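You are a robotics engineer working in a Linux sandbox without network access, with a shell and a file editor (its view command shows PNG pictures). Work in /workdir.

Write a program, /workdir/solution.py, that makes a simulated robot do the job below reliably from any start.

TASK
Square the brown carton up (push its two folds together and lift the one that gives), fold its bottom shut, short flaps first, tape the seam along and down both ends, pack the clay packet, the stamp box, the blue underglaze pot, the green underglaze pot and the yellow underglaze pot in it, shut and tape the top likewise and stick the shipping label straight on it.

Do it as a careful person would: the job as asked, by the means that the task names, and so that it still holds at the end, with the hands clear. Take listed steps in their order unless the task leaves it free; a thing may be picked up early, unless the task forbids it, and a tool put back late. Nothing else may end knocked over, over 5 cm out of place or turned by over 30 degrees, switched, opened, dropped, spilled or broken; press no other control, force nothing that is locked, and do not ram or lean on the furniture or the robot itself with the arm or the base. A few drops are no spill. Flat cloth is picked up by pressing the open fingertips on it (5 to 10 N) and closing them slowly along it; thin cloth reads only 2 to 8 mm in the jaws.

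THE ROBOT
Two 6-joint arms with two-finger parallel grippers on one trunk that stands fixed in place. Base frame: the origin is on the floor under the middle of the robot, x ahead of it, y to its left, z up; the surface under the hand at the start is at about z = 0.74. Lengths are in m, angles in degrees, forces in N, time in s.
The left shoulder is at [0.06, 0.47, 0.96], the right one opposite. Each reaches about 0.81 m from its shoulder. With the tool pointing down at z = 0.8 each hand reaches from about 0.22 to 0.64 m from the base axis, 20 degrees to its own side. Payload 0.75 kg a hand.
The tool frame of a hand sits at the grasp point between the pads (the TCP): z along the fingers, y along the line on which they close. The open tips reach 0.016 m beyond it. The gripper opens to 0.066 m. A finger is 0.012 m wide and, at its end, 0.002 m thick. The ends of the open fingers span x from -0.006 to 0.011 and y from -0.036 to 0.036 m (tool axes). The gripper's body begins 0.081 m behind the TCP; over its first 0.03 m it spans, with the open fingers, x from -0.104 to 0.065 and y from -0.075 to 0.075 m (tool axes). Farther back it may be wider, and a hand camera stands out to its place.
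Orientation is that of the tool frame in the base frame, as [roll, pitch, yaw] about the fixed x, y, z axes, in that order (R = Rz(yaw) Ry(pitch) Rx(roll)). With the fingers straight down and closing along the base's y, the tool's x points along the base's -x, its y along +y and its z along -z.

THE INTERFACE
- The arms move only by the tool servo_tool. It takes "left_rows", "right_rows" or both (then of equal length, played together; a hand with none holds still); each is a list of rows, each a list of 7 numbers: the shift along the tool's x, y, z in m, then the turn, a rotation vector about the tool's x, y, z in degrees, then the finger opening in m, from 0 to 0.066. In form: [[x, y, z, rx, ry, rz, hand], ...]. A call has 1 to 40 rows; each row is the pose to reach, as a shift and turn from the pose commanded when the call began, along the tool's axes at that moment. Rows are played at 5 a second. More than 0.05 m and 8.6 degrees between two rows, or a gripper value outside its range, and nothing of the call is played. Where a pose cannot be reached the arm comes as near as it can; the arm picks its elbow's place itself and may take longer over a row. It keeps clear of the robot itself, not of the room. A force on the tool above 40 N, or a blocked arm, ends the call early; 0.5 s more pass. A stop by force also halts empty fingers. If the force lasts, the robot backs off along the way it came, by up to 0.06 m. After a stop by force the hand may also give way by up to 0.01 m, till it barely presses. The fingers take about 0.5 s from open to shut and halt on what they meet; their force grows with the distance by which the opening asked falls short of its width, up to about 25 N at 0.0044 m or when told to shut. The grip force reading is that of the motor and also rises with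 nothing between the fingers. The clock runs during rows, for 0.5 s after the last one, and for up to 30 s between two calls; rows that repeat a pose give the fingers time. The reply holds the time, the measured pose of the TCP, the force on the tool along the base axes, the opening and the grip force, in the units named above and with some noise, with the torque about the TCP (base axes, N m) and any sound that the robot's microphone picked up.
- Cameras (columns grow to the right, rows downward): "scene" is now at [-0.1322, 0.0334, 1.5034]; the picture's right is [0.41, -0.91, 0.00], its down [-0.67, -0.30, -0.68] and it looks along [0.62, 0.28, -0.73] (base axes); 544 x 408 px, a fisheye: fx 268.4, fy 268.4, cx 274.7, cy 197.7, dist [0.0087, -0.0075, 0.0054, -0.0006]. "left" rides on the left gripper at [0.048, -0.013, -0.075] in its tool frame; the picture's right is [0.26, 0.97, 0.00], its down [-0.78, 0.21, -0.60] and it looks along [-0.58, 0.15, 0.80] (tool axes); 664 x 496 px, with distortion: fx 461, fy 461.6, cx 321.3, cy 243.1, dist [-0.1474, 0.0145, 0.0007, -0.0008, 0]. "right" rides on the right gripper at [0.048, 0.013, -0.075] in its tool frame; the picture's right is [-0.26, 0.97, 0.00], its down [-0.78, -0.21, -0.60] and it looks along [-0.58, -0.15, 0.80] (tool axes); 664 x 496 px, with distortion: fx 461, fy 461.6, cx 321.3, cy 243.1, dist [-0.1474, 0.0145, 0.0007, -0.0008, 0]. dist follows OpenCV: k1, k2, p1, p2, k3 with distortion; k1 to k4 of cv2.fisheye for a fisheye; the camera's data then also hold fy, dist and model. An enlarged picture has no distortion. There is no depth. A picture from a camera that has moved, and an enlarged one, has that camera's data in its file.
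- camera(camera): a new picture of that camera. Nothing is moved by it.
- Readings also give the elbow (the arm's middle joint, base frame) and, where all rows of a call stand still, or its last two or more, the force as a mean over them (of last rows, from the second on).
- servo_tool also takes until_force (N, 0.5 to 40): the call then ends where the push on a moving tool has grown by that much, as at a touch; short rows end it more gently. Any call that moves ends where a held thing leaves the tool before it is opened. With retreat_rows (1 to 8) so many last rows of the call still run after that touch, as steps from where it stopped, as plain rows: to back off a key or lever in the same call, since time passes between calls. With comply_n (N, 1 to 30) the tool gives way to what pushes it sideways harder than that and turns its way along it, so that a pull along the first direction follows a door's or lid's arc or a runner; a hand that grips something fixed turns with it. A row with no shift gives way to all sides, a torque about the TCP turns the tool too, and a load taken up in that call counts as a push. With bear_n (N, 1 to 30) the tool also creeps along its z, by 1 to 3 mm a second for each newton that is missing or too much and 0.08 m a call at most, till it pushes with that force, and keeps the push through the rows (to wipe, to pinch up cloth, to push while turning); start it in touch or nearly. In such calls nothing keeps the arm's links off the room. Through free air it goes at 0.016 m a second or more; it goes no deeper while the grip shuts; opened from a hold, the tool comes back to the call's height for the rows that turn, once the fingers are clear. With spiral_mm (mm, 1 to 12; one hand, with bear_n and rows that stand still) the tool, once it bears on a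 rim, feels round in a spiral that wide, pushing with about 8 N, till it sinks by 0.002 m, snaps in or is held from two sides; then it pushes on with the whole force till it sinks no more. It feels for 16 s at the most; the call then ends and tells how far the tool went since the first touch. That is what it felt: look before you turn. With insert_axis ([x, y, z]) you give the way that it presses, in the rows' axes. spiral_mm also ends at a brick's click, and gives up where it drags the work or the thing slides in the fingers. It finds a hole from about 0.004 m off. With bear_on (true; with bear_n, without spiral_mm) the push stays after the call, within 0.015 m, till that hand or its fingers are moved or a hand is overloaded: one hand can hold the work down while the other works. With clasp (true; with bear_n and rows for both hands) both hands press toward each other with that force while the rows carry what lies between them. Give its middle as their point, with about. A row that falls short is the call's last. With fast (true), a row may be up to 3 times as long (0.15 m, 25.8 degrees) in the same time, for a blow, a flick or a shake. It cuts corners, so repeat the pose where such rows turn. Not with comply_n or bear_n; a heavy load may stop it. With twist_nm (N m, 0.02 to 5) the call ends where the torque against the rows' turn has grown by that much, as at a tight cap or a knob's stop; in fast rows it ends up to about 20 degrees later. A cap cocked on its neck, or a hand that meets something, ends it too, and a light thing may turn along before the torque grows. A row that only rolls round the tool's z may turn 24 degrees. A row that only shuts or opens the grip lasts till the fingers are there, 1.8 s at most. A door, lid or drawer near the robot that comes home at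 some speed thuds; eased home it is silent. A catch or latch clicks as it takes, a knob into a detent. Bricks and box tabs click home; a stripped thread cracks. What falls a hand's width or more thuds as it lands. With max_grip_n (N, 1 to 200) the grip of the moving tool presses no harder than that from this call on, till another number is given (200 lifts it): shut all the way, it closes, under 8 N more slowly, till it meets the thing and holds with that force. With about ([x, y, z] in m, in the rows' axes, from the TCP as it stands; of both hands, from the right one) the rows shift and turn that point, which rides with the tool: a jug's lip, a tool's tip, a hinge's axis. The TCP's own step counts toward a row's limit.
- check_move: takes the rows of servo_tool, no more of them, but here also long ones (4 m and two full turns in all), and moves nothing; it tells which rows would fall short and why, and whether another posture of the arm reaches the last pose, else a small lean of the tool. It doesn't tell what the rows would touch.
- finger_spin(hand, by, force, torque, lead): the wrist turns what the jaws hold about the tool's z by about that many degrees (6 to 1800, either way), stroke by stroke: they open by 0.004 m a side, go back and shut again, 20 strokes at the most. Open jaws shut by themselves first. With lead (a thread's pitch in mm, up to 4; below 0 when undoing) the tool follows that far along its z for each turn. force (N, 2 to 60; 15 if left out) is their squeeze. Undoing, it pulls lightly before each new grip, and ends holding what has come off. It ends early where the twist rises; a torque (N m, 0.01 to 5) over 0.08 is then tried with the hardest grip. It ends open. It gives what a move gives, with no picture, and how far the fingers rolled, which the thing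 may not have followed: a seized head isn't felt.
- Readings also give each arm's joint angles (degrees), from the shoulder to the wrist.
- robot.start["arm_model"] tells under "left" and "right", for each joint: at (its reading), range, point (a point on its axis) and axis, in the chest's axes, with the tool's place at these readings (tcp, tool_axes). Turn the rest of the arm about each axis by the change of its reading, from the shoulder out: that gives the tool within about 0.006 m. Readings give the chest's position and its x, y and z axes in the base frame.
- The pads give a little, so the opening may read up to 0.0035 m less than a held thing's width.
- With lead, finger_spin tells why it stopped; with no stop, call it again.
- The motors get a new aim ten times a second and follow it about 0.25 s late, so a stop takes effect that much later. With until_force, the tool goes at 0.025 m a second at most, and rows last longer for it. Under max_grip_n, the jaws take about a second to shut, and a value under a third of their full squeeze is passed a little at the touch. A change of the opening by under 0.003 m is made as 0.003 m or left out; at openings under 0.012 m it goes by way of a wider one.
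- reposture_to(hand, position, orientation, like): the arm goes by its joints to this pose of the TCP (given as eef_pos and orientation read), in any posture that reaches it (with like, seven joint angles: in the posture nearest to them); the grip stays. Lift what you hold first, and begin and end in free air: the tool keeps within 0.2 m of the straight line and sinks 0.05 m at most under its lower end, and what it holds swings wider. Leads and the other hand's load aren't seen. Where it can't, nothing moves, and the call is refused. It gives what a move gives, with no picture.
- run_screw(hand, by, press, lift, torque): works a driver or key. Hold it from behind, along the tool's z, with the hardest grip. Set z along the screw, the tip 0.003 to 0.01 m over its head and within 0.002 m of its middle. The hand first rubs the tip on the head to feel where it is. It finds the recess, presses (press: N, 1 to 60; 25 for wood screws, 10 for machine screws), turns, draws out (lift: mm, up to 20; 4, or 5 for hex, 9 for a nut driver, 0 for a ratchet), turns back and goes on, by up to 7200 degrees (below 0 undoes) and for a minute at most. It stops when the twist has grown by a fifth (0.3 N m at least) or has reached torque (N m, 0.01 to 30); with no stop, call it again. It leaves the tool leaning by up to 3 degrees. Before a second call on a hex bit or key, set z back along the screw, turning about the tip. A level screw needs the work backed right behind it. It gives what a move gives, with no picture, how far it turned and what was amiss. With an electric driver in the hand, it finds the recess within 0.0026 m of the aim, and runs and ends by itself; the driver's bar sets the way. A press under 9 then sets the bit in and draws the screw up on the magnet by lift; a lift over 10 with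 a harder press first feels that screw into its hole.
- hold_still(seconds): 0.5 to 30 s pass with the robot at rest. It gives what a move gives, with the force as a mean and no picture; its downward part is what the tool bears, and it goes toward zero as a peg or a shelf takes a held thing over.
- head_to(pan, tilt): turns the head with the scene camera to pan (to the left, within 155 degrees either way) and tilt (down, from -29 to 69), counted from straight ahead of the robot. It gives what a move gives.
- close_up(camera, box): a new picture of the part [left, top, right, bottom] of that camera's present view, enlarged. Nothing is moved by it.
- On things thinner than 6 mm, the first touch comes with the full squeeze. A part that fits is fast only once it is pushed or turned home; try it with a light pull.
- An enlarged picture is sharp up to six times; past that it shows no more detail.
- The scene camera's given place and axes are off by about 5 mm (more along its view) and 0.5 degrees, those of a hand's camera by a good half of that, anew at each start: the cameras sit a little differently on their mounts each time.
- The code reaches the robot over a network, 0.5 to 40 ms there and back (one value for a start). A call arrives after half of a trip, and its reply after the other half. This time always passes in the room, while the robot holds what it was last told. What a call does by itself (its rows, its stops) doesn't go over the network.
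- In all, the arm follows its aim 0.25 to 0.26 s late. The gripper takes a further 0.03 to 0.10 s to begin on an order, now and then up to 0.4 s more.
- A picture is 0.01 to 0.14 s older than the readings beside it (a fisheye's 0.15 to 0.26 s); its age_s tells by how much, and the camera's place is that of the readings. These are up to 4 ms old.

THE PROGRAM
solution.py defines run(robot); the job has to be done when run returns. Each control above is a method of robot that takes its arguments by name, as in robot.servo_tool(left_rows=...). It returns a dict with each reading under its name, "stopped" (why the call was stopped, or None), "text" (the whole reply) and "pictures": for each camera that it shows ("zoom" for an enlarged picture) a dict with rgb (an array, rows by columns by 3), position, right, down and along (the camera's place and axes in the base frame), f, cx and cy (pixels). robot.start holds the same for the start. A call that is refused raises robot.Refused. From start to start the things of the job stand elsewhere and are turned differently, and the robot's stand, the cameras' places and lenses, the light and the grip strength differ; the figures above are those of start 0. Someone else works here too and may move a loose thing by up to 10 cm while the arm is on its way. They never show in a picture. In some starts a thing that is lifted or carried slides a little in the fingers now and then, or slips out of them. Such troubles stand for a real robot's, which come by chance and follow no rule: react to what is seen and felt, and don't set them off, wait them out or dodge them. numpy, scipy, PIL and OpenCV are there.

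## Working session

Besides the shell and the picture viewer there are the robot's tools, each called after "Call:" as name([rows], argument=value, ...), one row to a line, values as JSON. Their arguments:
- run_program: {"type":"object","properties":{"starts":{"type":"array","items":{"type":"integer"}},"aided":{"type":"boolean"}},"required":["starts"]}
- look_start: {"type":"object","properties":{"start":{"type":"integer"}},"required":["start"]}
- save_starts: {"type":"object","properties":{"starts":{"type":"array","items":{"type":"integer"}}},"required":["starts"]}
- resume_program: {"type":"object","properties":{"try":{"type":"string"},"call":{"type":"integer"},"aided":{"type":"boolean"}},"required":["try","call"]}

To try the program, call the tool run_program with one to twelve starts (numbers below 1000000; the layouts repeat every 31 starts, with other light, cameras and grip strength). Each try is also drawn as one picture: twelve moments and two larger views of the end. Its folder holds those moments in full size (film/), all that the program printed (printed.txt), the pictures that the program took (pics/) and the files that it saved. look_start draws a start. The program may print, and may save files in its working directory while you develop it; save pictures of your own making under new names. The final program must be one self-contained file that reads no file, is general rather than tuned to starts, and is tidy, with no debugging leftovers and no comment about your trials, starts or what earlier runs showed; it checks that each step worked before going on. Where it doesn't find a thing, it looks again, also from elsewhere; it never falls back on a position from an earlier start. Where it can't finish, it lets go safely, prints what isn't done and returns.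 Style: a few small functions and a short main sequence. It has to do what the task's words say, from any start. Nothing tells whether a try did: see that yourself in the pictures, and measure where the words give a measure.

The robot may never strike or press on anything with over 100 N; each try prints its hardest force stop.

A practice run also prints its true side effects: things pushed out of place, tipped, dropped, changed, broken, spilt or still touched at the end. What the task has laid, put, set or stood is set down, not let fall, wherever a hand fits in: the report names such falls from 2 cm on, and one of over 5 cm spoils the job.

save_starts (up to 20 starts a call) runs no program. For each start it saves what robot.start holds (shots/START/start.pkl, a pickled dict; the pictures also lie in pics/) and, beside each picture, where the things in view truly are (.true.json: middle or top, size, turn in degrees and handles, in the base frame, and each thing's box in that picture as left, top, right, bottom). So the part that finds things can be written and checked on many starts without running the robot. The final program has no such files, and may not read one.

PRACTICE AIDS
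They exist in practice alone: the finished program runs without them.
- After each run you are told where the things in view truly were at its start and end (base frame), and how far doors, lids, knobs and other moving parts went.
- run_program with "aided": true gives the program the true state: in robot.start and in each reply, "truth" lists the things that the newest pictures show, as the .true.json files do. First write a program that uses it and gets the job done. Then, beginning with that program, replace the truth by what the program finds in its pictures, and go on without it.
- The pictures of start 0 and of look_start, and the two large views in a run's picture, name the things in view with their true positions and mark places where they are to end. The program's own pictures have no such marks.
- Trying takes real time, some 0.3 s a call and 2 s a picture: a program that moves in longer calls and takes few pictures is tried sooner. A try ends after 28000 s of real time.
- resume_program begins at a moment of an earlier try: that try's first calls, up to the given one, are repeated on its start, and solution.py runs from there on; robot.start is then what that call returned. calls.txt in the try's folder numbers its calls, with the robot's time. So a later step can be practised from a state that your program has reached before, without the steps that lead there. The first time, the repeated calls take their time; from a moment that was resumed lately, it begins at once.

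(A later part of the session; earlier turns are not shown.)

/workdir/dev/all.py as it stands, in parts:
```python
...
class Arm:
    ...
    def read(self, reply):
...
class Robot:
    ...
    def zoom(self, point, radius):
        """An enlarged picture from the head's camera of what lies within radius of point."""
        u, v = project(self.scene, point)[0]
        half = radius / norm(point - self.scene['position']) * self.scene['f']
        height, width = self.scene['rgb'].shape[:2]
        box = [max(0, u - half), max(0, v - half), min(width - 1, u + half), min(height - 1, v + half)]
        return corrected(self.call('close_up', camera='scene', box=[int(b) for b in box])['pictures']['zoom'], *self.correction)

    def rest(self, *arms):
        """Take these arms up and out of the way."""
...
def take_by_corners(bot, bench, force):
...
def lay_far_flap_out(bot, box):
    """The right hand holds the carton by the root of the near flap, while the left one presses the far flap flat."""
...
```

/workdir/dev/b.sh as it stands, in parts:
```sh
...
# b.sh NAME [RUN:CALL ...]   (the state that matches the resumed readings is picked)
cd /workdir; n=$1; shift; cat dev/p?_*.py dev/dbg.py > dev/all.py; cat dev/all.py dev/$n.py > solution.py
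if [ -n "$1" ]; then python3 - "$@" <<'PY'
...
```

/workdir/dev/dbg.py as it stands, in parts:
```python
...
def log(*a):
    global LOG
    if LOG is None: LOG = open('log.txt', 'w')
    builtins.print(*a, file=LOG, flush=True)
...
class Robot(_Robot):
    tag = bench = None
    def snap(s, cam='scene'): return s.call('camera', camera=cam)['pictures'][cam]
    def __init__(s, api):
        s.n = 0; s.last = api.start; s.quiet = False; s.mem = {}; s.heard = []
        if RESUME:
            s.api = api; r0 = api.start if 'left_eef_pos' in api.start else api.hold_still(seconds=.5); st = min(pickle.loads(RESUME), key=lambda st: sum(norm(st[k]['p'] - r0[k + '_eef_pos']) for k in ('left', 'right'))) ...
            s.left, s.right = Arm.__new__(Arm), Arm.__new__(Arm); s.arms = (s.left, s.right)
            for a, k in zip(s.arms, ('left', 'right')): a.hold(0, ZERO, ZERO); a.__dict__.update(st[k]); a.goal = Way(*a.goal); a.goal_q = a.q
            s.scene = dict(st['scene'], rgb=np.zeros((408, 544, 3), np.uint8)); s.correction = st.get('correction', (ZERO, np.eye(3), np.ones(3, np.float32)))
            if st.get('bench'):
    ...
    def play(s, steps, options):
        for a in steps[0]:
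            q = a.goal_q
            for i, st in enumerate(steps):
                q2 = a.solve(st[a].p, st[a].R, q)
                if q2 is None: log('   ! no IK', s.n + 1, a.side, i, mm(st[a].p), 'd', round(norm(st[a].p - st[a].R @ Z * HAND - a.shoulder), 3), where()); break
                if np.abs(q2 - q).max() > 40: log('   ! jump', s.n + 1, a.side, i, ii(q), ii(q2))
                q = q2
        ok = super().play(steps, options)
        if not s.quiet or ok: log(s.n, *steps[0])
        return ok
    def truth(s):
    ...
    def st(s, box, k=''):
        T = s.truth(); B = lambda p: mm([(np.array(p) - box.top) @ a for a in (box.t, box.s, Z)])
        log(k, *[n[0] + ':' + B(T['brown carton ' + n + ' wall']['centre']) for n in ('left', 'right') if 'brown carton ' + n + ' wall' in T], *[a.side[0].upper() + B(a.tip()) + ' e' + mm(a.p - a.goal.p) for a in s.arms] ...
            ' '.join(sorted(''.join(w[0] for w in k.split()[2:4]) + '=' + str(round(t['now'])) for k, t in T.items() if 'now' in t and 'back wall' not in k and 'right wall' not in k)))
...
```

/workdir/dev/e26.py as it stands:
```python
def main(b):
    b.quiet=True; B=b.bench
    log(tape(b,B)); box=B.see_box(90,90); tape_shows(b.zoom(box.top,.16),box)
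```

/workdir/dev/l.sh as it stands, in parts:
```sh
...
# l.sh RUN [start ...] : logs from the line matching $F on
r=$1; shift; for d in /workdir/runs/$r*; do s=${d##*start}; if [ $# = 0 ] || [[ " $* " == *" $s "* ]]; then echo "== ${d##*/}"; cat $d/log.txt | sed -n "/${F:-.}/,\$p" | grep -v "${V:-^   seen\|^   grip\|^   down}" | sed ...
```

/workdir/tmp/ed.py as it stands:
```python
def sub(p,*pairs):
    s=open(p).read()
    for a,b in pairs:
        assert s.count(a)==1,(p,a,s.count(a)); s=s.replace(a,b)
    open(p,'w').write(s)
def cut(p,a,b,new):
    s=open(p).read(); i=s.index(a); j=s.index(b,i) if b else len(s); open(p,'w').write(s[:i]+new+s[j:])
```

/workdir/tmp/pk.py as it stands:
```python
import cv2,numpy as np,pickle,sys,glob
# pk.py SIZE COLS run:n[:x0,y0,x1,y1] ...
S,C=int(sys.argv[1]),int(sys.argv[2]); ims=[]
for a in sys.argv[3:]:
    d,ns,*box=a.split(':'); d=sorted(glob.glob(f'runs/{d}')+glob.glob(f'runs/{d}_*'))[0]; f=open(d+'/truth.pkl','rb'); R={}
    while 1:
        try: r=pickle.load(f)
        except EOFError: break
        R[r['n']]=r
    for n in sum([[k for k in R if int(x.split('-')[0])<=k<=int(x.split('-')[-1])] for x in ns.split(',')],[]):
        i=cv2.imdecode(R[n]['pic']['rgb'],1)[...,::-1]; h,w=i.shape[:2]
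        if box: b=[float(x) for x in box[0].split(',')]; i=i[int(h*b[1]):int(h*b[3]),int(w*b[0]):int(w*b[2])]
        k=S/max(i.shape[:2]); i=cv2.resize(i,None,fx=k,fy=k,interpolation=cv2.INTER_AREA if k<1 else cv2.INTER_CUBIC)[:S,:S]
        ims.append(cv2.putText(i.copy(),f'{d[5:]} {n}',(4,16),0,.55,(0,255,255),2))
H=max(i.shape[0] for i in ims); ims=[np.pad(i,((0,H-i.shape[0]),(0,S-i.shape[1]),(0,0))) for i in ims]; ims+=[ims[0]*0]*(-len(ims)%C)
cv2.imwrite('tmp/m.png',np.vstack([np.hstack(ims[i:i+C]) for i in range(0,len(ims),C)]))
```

View /workdir/tmp/m.png

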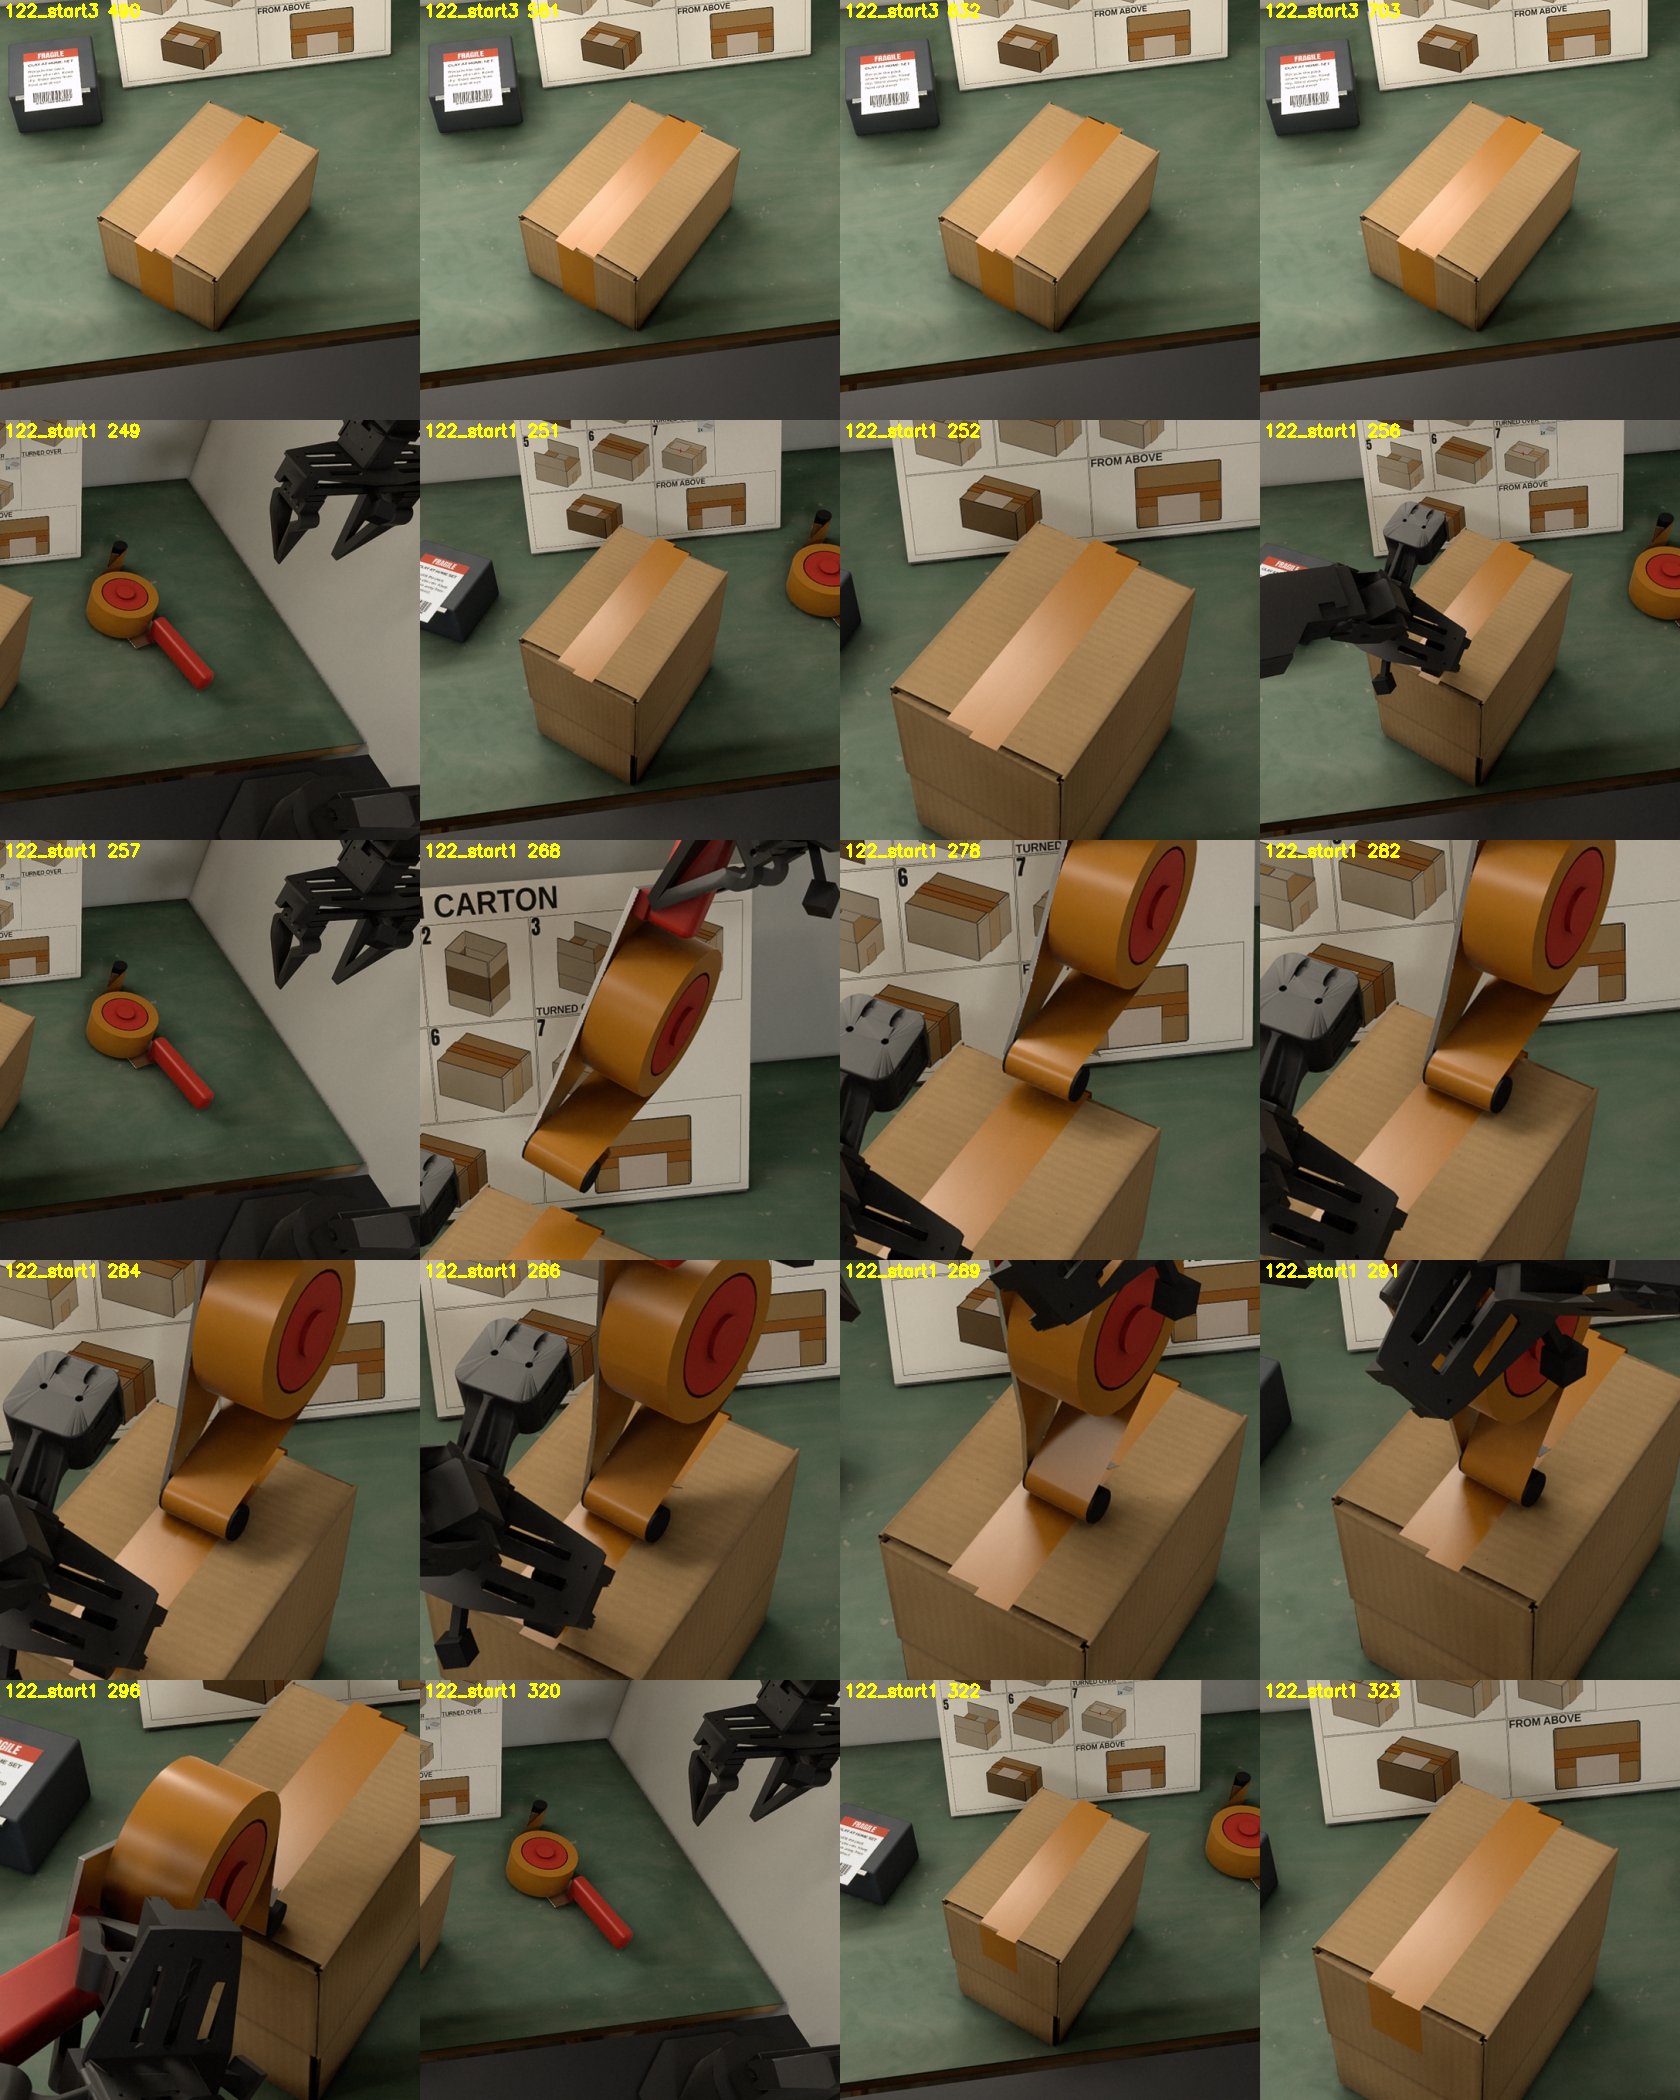

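```bash
cd /workdir && for d in runs/122_start*; do echo $d; awk '/^109,12 28/{s=""} /^(109,12|124,12|132,-12|127,-14|126,-18|126,-50|126,-47 45)/{match($0,/true [-0-9,]* be [-0-9]* ln [-0-9]*/); s=s" "substr($0,RSTART+5,RLENGTH-5)} /roll_down_near_end>go heard/{sub(/.*heard: /,""); s=s" ("$0")"} /^   strip/{print s, $2}' $d/log.txt | sed 's/ be /:/g; s/ ln /\//g; s/rip/r/g'; done
```

```text
runs/122_start0
 108,2,8:27/10 128,-5,-8:26/9 127,-3,-19:24/9 127,-2,-19:23/9 (r) 127,-19,-44:30/3 127,-19,-73:31/3 (snap) 131,-24,-68:52/-1 True
 126,9,-4:29/8 137,8,-6:26/7 140,12,-13:23/8 136,11,-13:22/8 (r) 126,10,-19:22/7 (r) 125,5,-46:23/6 (snap, r, snap) 125,-7,-56:48/-1 True
runs/122_start1
 109,-7,11:24/7 133,-10,-15:28/6 132,-11,-25:25/6 129,-8,-27:24/6 127,-19,-47:31/1 128,-22,-74:32/1 (snap) 130,-24,-66:52/-2 True
 110,-6,11:25/8 135,-12,-17:29/6 134,-10,-28:26/6 128,-10,-27:25/6 (r) 127,-21,-49:31/2 129,-24,-76:33/1 132,-24,-66:53/-2 (snap) True
runs/122_start10
 127,-6,-11:30/8 139,-7,-14:28/8 140,-4,-22:25/8 136,-4,-21:24/8 (r) 126,-5,-24:23/7 (r) 125,-5,-48:23/7 125,-6,-53:46/4 (snap) True
 126,0,-8:31/7 140,0,-10:29/7 141,2,-17:26/7 138,5,-16:25/8 (r) 125,3,-21:25/6 (r) 125,3,-45:25/6 124,-4,-50:47/2 (snap) True
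runs/122_start12
 113,-5,10:27/6 135,-8,-7:27/6 132,-7,-14:24/6 133,-5,-18:24/7 (r) 125,-14,-27:26/3 (r) 125,-13,-53:26/3 (snap) 129,-16,-60:49/0 True
runs/122_start16
 129,0,-6:26/11 137,-1,-12:25/11 139,-1,-20:22/10 134,-2,-19:20/10 (r) 124,-1,-22:20/10 (r) 124,-2,-50:21/9 118,-4,-53:43/6 (snap) True
runs/122_start3
 102,3,9:25/10 117,3,7:23/11 127,2,-21:24/12 127,0,-25:23/11 (r) 123,-3,-38:26/9 (r) 124,-2,-66:28/9 (snap) 122,-13,-67:50/3 True
 111,5,11:26/8 132,4,-14:29/8 132,6,-22:26/8 129,5,-25:26/8 (r) 127,3,-37:28/7 (r, snap, r) 127,2,-63:29/7 (snap) 126,-4,-64:51/2 False
 128,2,-14:32/9 135,5,-15:29/8 136,7,-24:26/8 130,7,-27:25/8 (r) 128,7,-37:28/8 (r, snap, r) 127,4,-62:28/8 (snap) 128,3,-64:51/4 False
 127,1,-17:32/8 135,2,-17:29/7 137,5,-27:27/8 131,7,-24:25/8 (r) 127,7,-36:27/7 (snap, r) 127,7,-62:28/7 (snap) 125,-3,-63:50/2 False
 126,0,-12:32/8 134,3,-16:30/7 135,6,-25:27/8 130,5,-23:25/8 (r) 127,4,-34:28/8 (r, snap, r) 128,4,-62:28/8 (snap) 127,-1,-63:51/3 False
runs/122_start4
 128,-3,-9:31/9 142,-6,-12:29/8 144,-4,-18:26/8 137,-3,-17:24/9 (r) 126,-5,-23:24/7 (r) 126,-9,-49:24/5 (snap) 126,-16,-53:48/1 True
 126,6,-4:30/8 140,6,-3:28/8 141,10,-13:25/9 136,10,-13:24/9 (r) 125,10,-13:23/8 (r) 124,7,-42:23/7 123,6,-45:47/5 (snap) True
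runs/122_start7
 110,2,9:27/9 129,1,-6:26/9 129,0,-14:23/9 126,0,-17:22/9 (r) 125,-2,-26:25/8 (r) 124,0,-50:25/9 (snap) 124,-6,-59:49/3 True
 119,4,5:27/9 131,4,0:25/8 131,4,-10:22/8 130,6,-11:21/8 (r) 124,-6,-22:23/5 (r) 125,-11,-49:24/3 (snap) 125,-10,-54:48/1 True
```

```bash
cd /workdir && for s in 1 0; do awk '/^55,12/{p=1} /^170,-40/{p=0} p' runs/122_start$s/log.txt | grep -v "patch score" | sed 's/seal>tape>roll_tape>[a-z_>]* //' | cut -c1-120 | head -46; echo; done; sed -n '/## flip/,$p' runs/122_start1/log.txt | cut -c1-250; sed -n '/^   strip/,$p' runs/122_start16/log.txt | cut -c1-250
```

```text
55,12 68,1,9 pv 5 -4 true 41,-11,9 be 64 ln -3 f -3,-3,6
220 seen 39,-10,12 miss 2,0,-7
   ! 221 heard: rip, rip
100,12 61,1,8 pv 4 -6 true 91,-12,10 be 54 ln -2 f -5,-4,4
104,14 60,0,1 pv 4 -3 true 96,-12,9 be 56 ln -1 f -3,-4,-4
110,24 50 pv 4 1 true 116,-16,10 be 52 ln 2 f -1,0,-3
112,22 30 pv 4 1 true 109,-12,11 be 31 ln 7 f 0,1,-2 l:112,-3,-60
225 seen 105,-8,22 miss -13,0,-8
109,20 29 pv 3 1 true 110,-8,10 be 29 ln 7 f -6,-5,-4 l:111,-4,-60
   ! 229 heard: rip
109,12 28,0,4 pv 3 -3 true 109,-7,11 be 24 ln 7 f -4,-2,3 l:111,-4,-60
124,12 26,0,4 pv 3 1 true 133,-10,-15 be 28 ln 6 f -5,-4,-4 l:111,-4,-60
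132,-12 24 pv 2 1 true 132,-11,-25 be 25 ln 6 f -6,-4,-4 l:111,-4,-60
127,-14 23 pv 3 1 true 129,-8,-27 be 24 ln 6 f 0,1,-2 l:111,-4,-60
126,-18 23,-6 pv -1 9 true 127,-19,-47 be 31 ln 1 f 11,6,-6 l:110,-5,-60
126,-50 23,-6 pv -2 10 true 128,-22,-74 be 32 ln 1 f 5,1,-2 l:110,-5,-60
   ! 235 heard: snap
126,-47 45,-6 pv -2 10 true 130,-24,-66 be 52 ln -2 f 9,6,-4 l:110,-5,-60
126,-47 60,-4 pv -1 10 true 148,-23,-60 be 68 ln -7 f 3,0,-5 l:110,-5,-60
55,12 68,1,9 pv 3 -3 true 45,-12,9 be 66 ln -2 f -3,-2,7
291 seen 43,-11,12 miss 1,0,-7
   ! 292 heard: rip
100,12 61,1,8 pv 2 -6 true 91,-11,9 be 55 ln -1 f -3,-3,4
104,14 60,0,1 pv 2 -1 true 100,-12,10 be 58 ln -1 f -3,-5,-4
110,24 50 pv 1 1 true 114,-14,14 be 52 ln 2 f 0,1,-1
112,22 30 pv 1 1 true 106,-16,10 be 31 ln 7 f -1,0,-2 l:113,-6,-60
296 seen 101,-9,22 miss -10,0,-9
109,20 29 pv 1 1 true 112,-9,9 be 30 ln 7 f -6,-4,-4 l:112,-7,-60
   ! 300 heard: rip
109,12 28,0,4 pv 1 -3 true 110,-6,11 be 25 ln 8 f -1,-1,3 l:112,-7,-60
124,12 26,0,4 pv 0 2 true 135,-12,-17 be 29 ln 6 f -5,-5,-4 l:112,-7,-60
132,-12 24 pv 1 2 true 134,-10,-28 be 26 ln 6 f -5,-5,-4 l:112,-7,-60
127,-14 23 pv 1 2 true 128,-10,-27 be 25 ln 6 f 1,1,-2 l:112,-7,-60
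   ! 304 heard: rip
126,-18 23,-6 pv -3 10 true 127,-21,-49 be 31 ln 2 f 10,5,-6 l:112,-7,-60
126,-50 23,-6 pv -4 11 true 129,-24,-76 be 33 ln 1 f 5,0,-2 l:112,-7,-60
126,-47 45,-6 pv -4 11 true 132,-24,-66 be 53 ln -2 f 8,6,-4 l:112,-7,-60
126,-47 60,-4 pv -4 11 true 151,-24,-59 be 69 ln -7 f 3,0,-5 l:112,-7,-60

55,12 68,1,9 pv 5 0 true 54,-6,9 be 67 ln -1 f -3,-4,5
205 seen 50,-5,12 miss 0,0,-4
   ! 206 heard: rip
100,12 61,1,8 pv 4 -2 true 107,-11,7 be 59 ln 0 f -4,-4,4
104,14 60,0,1 pv 6 -1 true 103,-8,10 be 59 ln 1 f -4,-7,-6
110,24 50 pv 5 0 true 108,-8,20 be 50 ln 5 f 0,1,-2
112,22 30 pv 5 0 true 104,-10,17 be 29 ln 9 f -2,-3,-4
210 seen 109,-5,22 miss -4,0,-5
109,20 29 pv 5 0 true 106,-3,15 be 28 ln 9 f -5,-6,-4 l:110,-9,-60
   ! 214 heard: rip
109,12 28,0,4 pv 5 0 true 108,2,8 be 27 ln 10 f -2,-1,3 l:110,-9,-60
124,12 26,0,4 pv 4 0 true 128,-5,-8 be 26 ln 9 f -6,-6,-4 l:110,-9,-60
132,-12 24 pv 5 0 true 127,-3,-19 be 24 ln 9 f -7,-6,-4 l:110,-9,-60
127,-14 23 pv 4 0 true 127,-2,-19 be 23 ln 9 f 2,1,-2 l:110,-9,-60
   ! 218 heard: rip
126,-18 23,-6 pv -1 9 true 127,-19,-44 be 30 ln 3 f 11,6,-5 l:110,-9,-60
126,-50 23,-6 pv -1 10 true 127,-19,-73 be 31 ln 3 f 7,-1,-1 l:110,-9,-60
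   ! 220 heard: snap
126,-47 45,-6 pv -1 10 true 131,-24,-68 be 52 ln -1 f 8,5,-5 l:110,-9,-60
126,-47 60,-4 pv -1 10 true 144,-21,-56 be 68 ln -5 f 4,0,-4 l:110,-9,-60
55,12 68,1,9 pv 9 -1 true 46,1,11 be 66 ln -1 f -2,-4,6 l:111,5,-57
451 seen 44,0,12 miss -2,0,-7
   ! 452 heard: rip, rip
100,12 61,1,8 pv 7 -2 true 100,3,10 be 58 ln -1 f -4,-5,6 l:111,5,-57
104,14 60,0,1 pv 8 -1 true 99,3,12 be 58 ln -1 f -2,-3,-4 l:111,5,-57
110,24 50 pv 7 0 true 109,2,22 be 49 ln 3 f 0,1,-1 l:111,5,-57
112,22 30 pv 7 -1 true 105,4,23 be 29 ln 8 f -1,0,-1 l:111,5,-57
456 seen 97,13,22 miss -12,0,-7
109,20 29 pv 7 0 true 117,9,20 be 28 ln 8 f -3,-2,-3 l:109,4,-57
109,12 28,0,4 pv 7 0 true 126,9,-4 be 29 ln 8 f -4,-4,-2 l:109,4,-57
124,12 26,0,4 pv 7 -1 true 137,8,-6 be 26 ln 7 f -5,-5,-3 l:109,4,-57
132,-12 24 pv 8 0 true 140,12,-13 be 23 ln 8 f -5,-5,-2 l:109,4,-57
127,-14 23 pv 7 0 true 136,11,-13 be 22 ln 8 f 0,1,-3 l:109,4,-57
   ! 464 heard: rip
126,-18 23,-6 pv 7 1 true 126,10,-19 be 22 ln 7 f 10,5,-7 l:109,4,-57
   ! 465 heard: rip
126,-50 23,-6 pv 5 3 true 125,5,-46 be 23 ln 6 f 5,0,-2 l:109,4,-57
   ! 466 heard: snap, rip, snap
126,-47 45,-6 pv 3 6 true 125,-7,-56 be 48 ln -1 f 7,5,-6 l:109,4,-57
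126,-47 60,-4 pv 3 7 true 136,-4,-53 be 63 ln -6 f 3,0,-6 l:109,4,-57

## flip 323
   score 0.072 95,97,90,93
   score 0.078 101,105,92,81
324 box 388,-95,927 141 skew -3 err 1,0 0,-1 101,105,92,81 bb=90 fb=90 rb=94
   ! 326 turn_over>take_by_corners>fly stopped in row 3 (right hand): the force on the tool passed its limit at 40 N (the readings are from after the stop); the commanded pose is now the measured one
326 L p330,76,878 e0,0,0 r0,0,0 f2,-3,-4 w66 q44,31,132,148,69,21 | R p449,-263,890 e0,0,0 r0,0,0 f3,0,3 w66 q2,44,96,75,95,50 |
FAILURE an arm met something on its way [('main', 2110), ('turn_over', 1196), ('take_by_corners', 1167), ('fly', 273)]
   strip True
   back 18,4,0 4
   score 0.111 96,91,90,94
241 box 387,-109,927 142 skew -4 err 1,0 -1,-1 96,91,90,94 bb=90 fb=90 rb=98
   shows 17,13,14,17,24,29,29,27,23,18 16,16,15,15
## flip 242
   score 0.107 96,92,90,93
243 box 387,-109,927 142 skew -4 err 1,-1 -1,-1 96,92,90,93 bb=90 fb=90 rb=98
   clasp 0.026 L p324,-3,864 e-20,-9,0 r0,0,-3 f-12,17,5 w66 q53,38,118,154,62,22 | R p448,-243,858 e18,-19,-3 r0,0,-4 f15,-13,-5 w66 q4,47,97,79,90,47 |
   T bb=90 bw=93 ft=1 lb=92 lt=0 lw=87 rb=98 rw=87 ('346,-188,872', -28.0, 90) ('382,-121,921', -28.0, None)
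   score 0.108 99,92,91,85
250 box 384,-115,927 145 skew -3 err 2,0 -1,-1 99,92,91,85 fb=90 lb=92 rb=98
   clasp 0.026 L p312,-13,863 e-23,-11,-1 r0,0,-3 f-13,16,4 w66 q57,38,118,162,62,19 | R p450,-245,860 e18,-17,-2 r0,-1,-4 f15,-12,-6 w66 q4,48,94,77,92,49 |
   T bb=90 bw=93 ft=1 lb=92 lt=0 lw=87 rb=98 rw=87 ('346,-197,872', -24.0, 90) ('377,-128,921', -24.0, None)
   score 0.109 99,89,98,86
257 box 381,-121,927 148 skew -2 err 2,-1 -1,0 99,89,98,86 bb=90 fb=90 lb=92 rb=98
   clasp 0.024 L p303,-23,864 e-24,-12,0 r0,0,-3 f-12,14,4 w66 q60,38,118,170,61,16 | R p452,-247,858 e17,-15,-4 r0,0,-4 f16,-11,-6 w66 q4,50,90,74,95,50 |
   T bb=90 bw=93 ft=1 lb=92 lt=0 lw=87 rb=98 rw=87 ('345,-206,872', -22.0, 90) ('374,-135,922', -22.0, None)
FAILURE the carton cannot be clasped [('main', 2110), ('turn_over', 1196), ('take_by_corners', 1173)]
```

```bash
cd /workdir && sed -n '/## flare/,/## pack/p' runs/122_start12/log.txt | grep -v score | cut -c1-200 | sed 's/; the commanded.*//; s/(the readings.*//' | head -30; python3 tmp/pk.py 420 4 122_start12:285-304,330
```

```text
## flare 255
258 box 411,-41,851 68 skew 2 err 3,-2 1,-1 -1,0,0,-2 
266 box 423,90,851 90 skew 2 err 5,1 0,-1 -1,-2,-2,-3 
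273 box 433,87,851 93 skew 2 err 4,0 1,0 -12,-1,-4,-3 bt=-11
7,0 -5,9 l:98,32,-53 L56,132,34 e0,2,-9 R51,-68,23 e6,4,7 bb=90 bt=-12 ft=-16 lb=90 lt=-2 lw=87 rt=-1
6,2 -5,9 l:98,32,-53 L56,132,34 e0,2,-9 R51,-68,23 e6,4,7 bb=90 bt=-11 ft=-16 lb=90 lt=-2 lw=87 rt=-1
5,4 -5,9 l:98,32,-53 L56,132,34 e0,2,-9 R51,-68,23 e6,4,7 bb=90 bt=-11 ft=-16 lb=90 lt=-2 lw=87 rt=-1
4,6 -5,9 l:98,32,-53 L56,132,34 e0,1,-9 R51,-68,23 e6,4,7 bb=90 bt=-11 ft=-16 lb=90 lt=-2 lw=87 rt=-1
3,7 3,10 l:98,33,-53 L54,139,31 e-5,-1,0 R50,-67,24 e7,3,8 bb=90 bt=-12 ft=-24 lb=90 lt=-2 lw=87 rt=-1
3,9 2,10 l:98,33,-53 L54,140,31 e-4,-1,0 R50,-67,24 e7,3,8 bb=90 bt=-12 ft=-25 lb=90 lt=-2 lw=87 rt=-1
4,11 2,10 l:98,33,-53 L54,140,31 e-4,-1,0 R50,-67,24 e7,3,8 bb=90 bt=-12 ft=-25 lb=90 lt=-2 lw=87 rt=-1
4,13 2,10 l:98,33,-53 L54,140,31 e-4,-1,0 R50,-67,24 e7,3,8 bb=90 bt=-12 ft=-25 lb=90 lt=-2 lw=87 rt=-1
5,15 14,11 l:95,36,-53 L49,146,30 e-4,-5,13 R47,-63,24 e11,0,8 bb=90 bt=-13 ft=-29 lb=90 lt=-2 lw=87 rt=-1
7,15 14,12 l:95,36,-53 L49,146,30 e-4,-5,13 R47,-63,24 e11,1,8 bb=90 bt=-13 ft=-29 lb=90 lt=-2 lw=87 rt=-1
10,15 14,13 l:95,36,-53 L49,147,30 e-4,-5,13 R47,-62,24 e11,1,8 bb=90 bt=-12 ft=-29 lb=90 lt=-2 lw=87 rt=-1
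13,15 14,13 l:95,36,-53 L49,147,30 e-4,-5,13 R47,-62,24 e11,1,8 bb=90 bt=-12 ft=-29 lb=90 lt=-2 lw=87 rt=-1
   ! 301 flare>lay_far_flap_out>bear stopped in row 2 (left hand): the force on the tool passed its limit at 41 N 
301 L p574,148,896 e0,0,0 r0,0,0 f-4,2,4 w48 q24,49,47,24,74,-67 | R p363,124,890 e0,0,0 r0,0,0 f2,4,3 w4 q63,52,44,1,56,-30 |
15,15 29,9 l:95,37,-53 L48,145,31 e0,0,0 R47,-62,24 e0,0,0 bb=90 bt=-12 ft=-28 lb=90 lt=-2 lw=87 rt=-1
   ! 303 flare>lay_far_flap_out>bear stopped in row 5 (left hand): the force on the tool passed its limit at 41 N 
303 L p573,148,897 e0,0,0 r0,0,0 f-5,3,5 w48 q25,49,48,24,73,-68 | R p364,123,890 e0,0,0 r0,0,0 f1,2,3 w4 q63,52,44,1,56,-30 |
15,15 29,9 l:94,37,-53 L47,144,31 e0,0,0 R47,-62,24 e0,0,0 bb=90 bt=-12 ft=-27 lb=90 lt=-2 lw=87 rt=-1
   ! 305 flare>lay_far_flap_out>bear stopped in row 5 (left hand): the force on the tool passed its limit at 40 N 
305 L p574,146,897 e0,0,0 r0,0,0 f-5,3,3 w48 q25,49,48,24,73,-68 | R p365,122,890 e0,0,0 r0,0,0 f2,4,3 w4 q62,52,45,1,55,-30 |
15,15 30,10 l:93,38,-53 L45,145,32 e0,0,0 R45,-61,25 e0,0,0 bb=90 bt=-13 ft=-25 lb=90 lt=-2 lw=87 rt=-1
   ! 307 flare>lay_far_flap_out>bear stopped in row 5 (left hand): the force on the tool passed its limit at 40 N 
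307 L p574,145,897 e0,0,0 r0,0,0 f-5,2,5 w48 q25,49,48,24,72,-68 | R p366,120,890 e0,0,0 r0,0,0 f1,3,1 w3 q62,51,46,1,54,-30 |
15,15 30,10 l:92,39,-53 L44,145,32 e0,0,0 R44,-60,25 e0,0,0 bb=90 bt=-13 ft=-25 lb=90 lt=-2 lw=87 rt=-1
   ! 309 flare>lay_far_flap_out>bear stopped in row 5 (left hand): the force on the tool passed its limit at 42 N 
309 L p575,142,898 e0,0,0 r0,0,0 f-4,1,3 w48 q25,48,49,25,71,-68 | R p368,119,891 e0,0,0 r0,0,0 f3,4,3 w3 q62,52,44,2,56,-30 |
```

View /workdir/tmp/m.png

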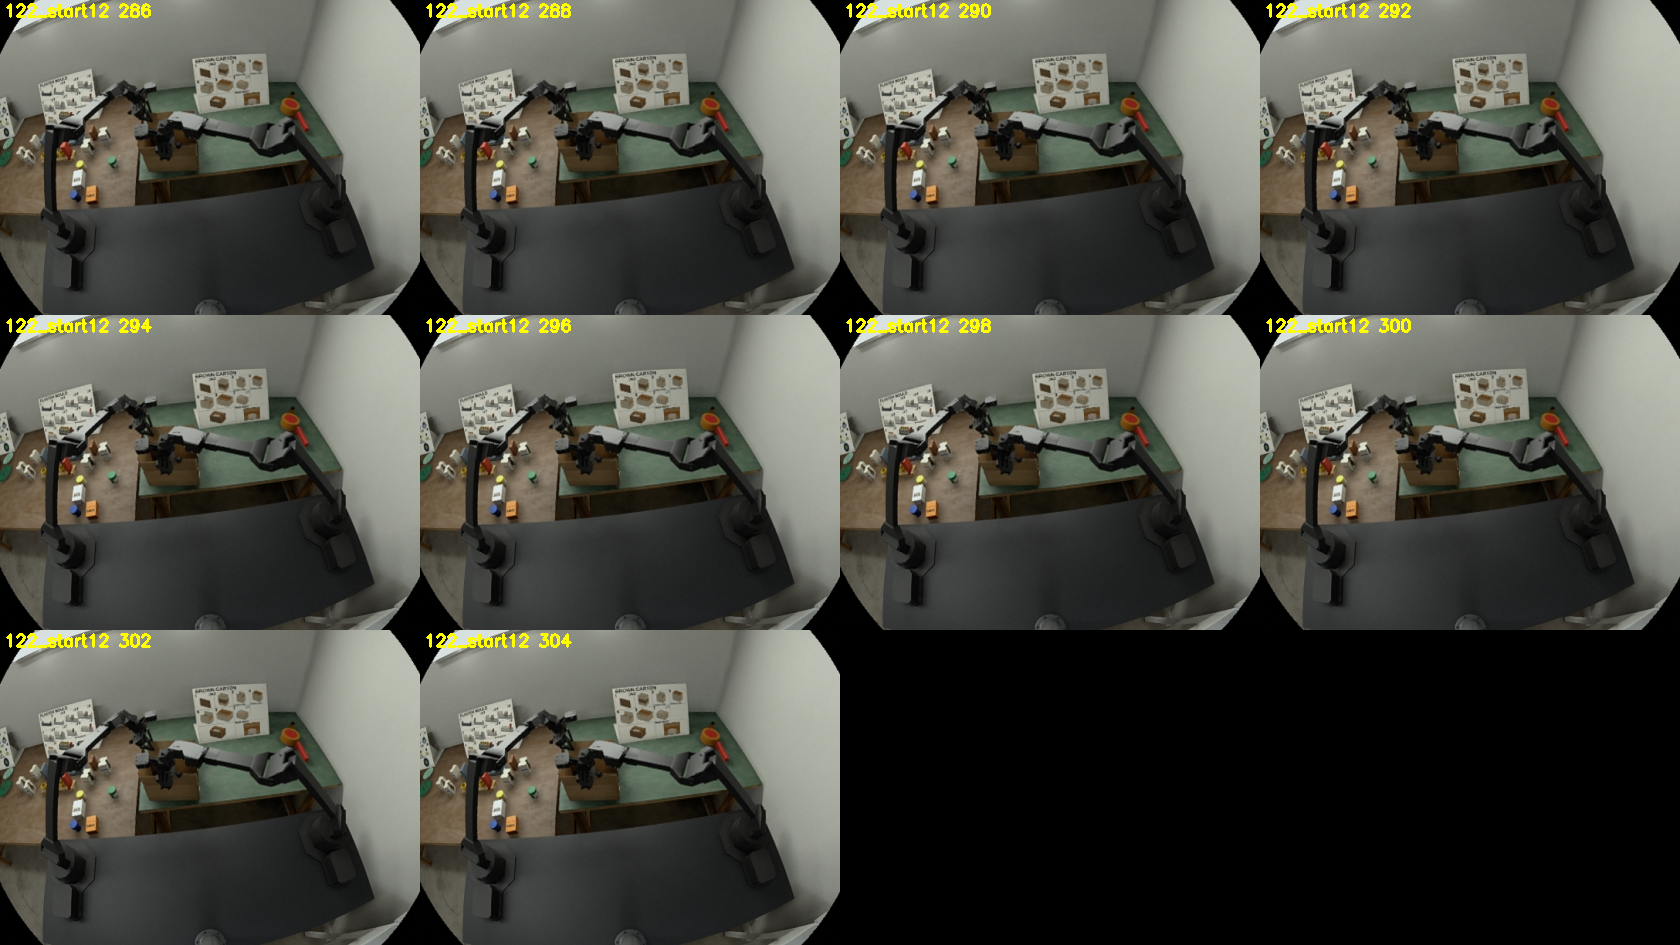

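```bash
cd /workdir && python3 - <<'E'
exec(open('tmp/ed.py').read())
sub('dev/dbg.py',("        if not s.quiet or ok: log(s.n, *steps[0])\n","        if not s.quiet or ok or s.trace: log(s.n, *steps[0])\n        if s.trace: s.zoom(s.bench.box.top, s.trace); s.st(s.bench.box, '   '); [s.snap(c) for c in s.cams]\n"),
("    tag = bench = None\n","    tag = bench = trace = None; cams = ()\n"))
open('dev/e27.py','w').write('''def main(b):
    B=b.bench; b.quiet=True; b.trace=.24
    if b.mem['step']=='flare':
        lay_far_flap_out(b,B.box)
    else:
        b.trace=None; b.rest(*b.arms); b.trace=.24; b.cams=('left','right')
        take_by_corners(b,B,8)
''')
E
cat dev/b.sh; sed -n '270,280p' runs/122_start12/calls.txt | cut -c1-100;  sed -n '240,247p' runs/122_start16/calls.txt | cut -c1-100; dev/b.sh e27 122_start12:273 122_start16:242
```

```text
#!/bin/bash
# b.sh NAME [RUN:CALL ...]   (the state that matches the resumed readings is picked)
cd /workdir; n=$1; shift; cat dev/p?_*.py dev/dbg.py > dev/all.py; cat dev/all.py dev/$n.py > solution.py
if [ -n "$1" ]; then python3 - "$@" <<'PY'
import sys,glob,pickle
out=[]
for a in sys.argv[1:]:
    r,c=a.split(':'); d=sorted(glob.glob(f'/workdir/runs/{r}*'))[0]
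    f=open(d+'/state.pkl','rb'); st=[]
    while True:
        try: st.append(pickle.load(f))
        except EOFError: break
    out.append([x for x in st if x['n']==int(c)][-1]); print(d,c,out[-1]['mem'].get('step'))
open('/workdir/solution.py','a').write(f'\nRESUME = {pickle.dumps(out)!r}\n')
PY
fi
python3 -m py_compile solution.py
270 588.6 s servo_tool
271 589.7 s servo_tool
272 594.9 s servo_tool
273 595.0 s close_up
274 602.1 s servo_tool
275 603.9 s servo_tool
276 605.4 s servo_tool
277 606.6 s servo_tool
278 606.6 s camera
279 607.3 s servo_tool
280 607.4 s camera
240 477.1 s servo_tool
241 477.2 s close_up
242 479.4 s close_up
243 479.5 s close_up
244 487.5 s servo_tool
245 488.7 s servo_tool
246 491.1 s servo_tool
247 494.0 s servo_tool
/workdir/runs/122_start12 273 flare
/workdir/runs/122_start16 242 flip
```

Call:
resume_program(try="122_start12", call=273, aided=true)

```text
start 12: the program ran to its end; ended at 637 s after 73 calls; force stops 3, the hardest at 44 N; side effects: none; picture: runs/123_start12/film.png
truly, at the start (base frame, m): brown carton middle [0.484, -0.243, 0.742], turned -64.0 degrees; clay packet middle [0.481, 0.167, 0.759], turned 13.0 degrees; brown carton inside top [0.439, -0.265, 0.818], turned -64.0 degrees; stamp box middle [0.433, 0.038, 0.756], turned 73.0 degrees; blue underglaze pot middle [0.4, 0.151, 0.763], turned 177.0 degrees; green underglaze pot middle [0.613, 0.151, 0.763], turned 28.0 degrees; yellow underglaze pot middle [0.489, -0.061, 0.763], turned -2.0 degrees; shipping label middle [0.582, 0.003, 0.815], turned -91.0 degrees; brown carton left bottom flap middle [0.388, -0.251, 0.748], turned to 0.0 degrees (shut 90.0, open 0.0); brown carton front bottom flap middle [0.4, -0.284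, 0.742], turned to 0.0 degrees (shut 90.0, open 0.0); brown carton left wall middle [0.469, -0.211, 0.748], turned to 2.0 degrees (shut 90.0, open 0.0); brown carton back bottom flap middle [0.465, -0.419, 0.751], turned to 0.0 degrees (shut 90.0, open 0.0); brown carton back wall middle [0.549, -0.378, 0.751], turned to 178.0 degrees (shut 90.0, open 0.0); brown carton left top flap middle [0.55, -0.172, 0.748], turned to 0.0 degrees (shut 90.0, open 0.0); brown carton front top flap middle [0.568, -0.202, 0.742], turned to 0.0 degrees (shut 90.0, open 0.0); label feeder middle [0.608, 0.002, 0.777], turned -91.0 degrees
truly, at the end (base frame, m): brown carton middle [0.525, 0.075, 0.797], turned -92.0 degrees; clay packet middle [0.363, 0.543, 0.759], turned 97.0 degrees; brown carton inside top [0.448, 0.078, 0.748], turned -92.0 degrees; stamp box middle [0.278, 0.452, 0.756], turned 97.0 degrees; blue underglaze pot middle [0.273, 0.54, 0.763], turned 177.0 degrees; green underglaze pot middle [0.439, 0.365, 0.763], turned 31.0 degrees; yellow underglaze pot middle [0.437, 0.542, 0.763], turned -2.0 degrees; shipping label middle [0.582, 0.003, 0.815], turned -91.0 degrees; brown carton back top flap middle [0.365, 0.075, 0.891], turned to -9.2 degrees (shut 90.0, open 0.0); brown carton front top flap middle [0.549, 0.074, 0.883], turned to -38.1 degrees (shut 90.0, open 0.0); brown carton left top flap middle [0.453, 0.187, 0.887], turned to -1.2 degrees (shut 90.0, open 0.0); brown carton back wall middle [0.371, 0.074, 0.798], turned to 92.6 degrees (shut 90.0, open 0.0); brown carton right top flap middle [0.444, -0.038, 0.887], turned to -0.8 degrees (shut 90.0, open 0.0); brown carton left wall middle [0.453, 0.186, 0.798], turned to 87.4 degrees (shut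 90.0, open 0.0); brown carton back bottom flap middle [0.409, 0.073, 0.742], turned to 90.0 degrees (shut 90.0, open 0.0); brown carton right wall middle [0.443, -0.037, 0.798], turned to 87.4 degrees (shut 90.0, open 0.0)
truly, parts that move: brown carton left bottom flap turns from 90 (shut) to 0 (open) degrees: 0 at the start, -6 to 145.9 on the way, 89.7 at the end; brown carton front bottom flap turns from 90 (shut) to 0 (open) degrees: 0 at the start, -29.1 to 90.4 on the way, 89.6 at the end; brown carton left wall turns from 90 (shut) to 0 (open) degrees: 2 at the start, 2 to 135 on the way, 87.4 at the end; brown carton back bottom flap turns from 90 (shut) to 0 (open) degrees: 0 at the start, -35.5 to 90.4 on the way, 90 at the end; brown carton back wall turns from 90 (shut) to 0 (open) degrees: 178 at the start, 45 to 178 on the way, 92.6 at the end; brown carton left top flap turns from 90 (shut) to 0 (open) degrees: 0 at the start, -3.5 to 3.7 on the way, -1.2 at the end; brown carton front top flap turns from 90 (shut) to 0 (open) degrees: 0 at the start, -67.7 to 2.7 on the way, -38.1 at the end; brown carton back top flap turns from 90 (shut) to 0 (open) degrees: 0 at the start, -28.9 to 4.1 on the way, -9.2 at the end
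```

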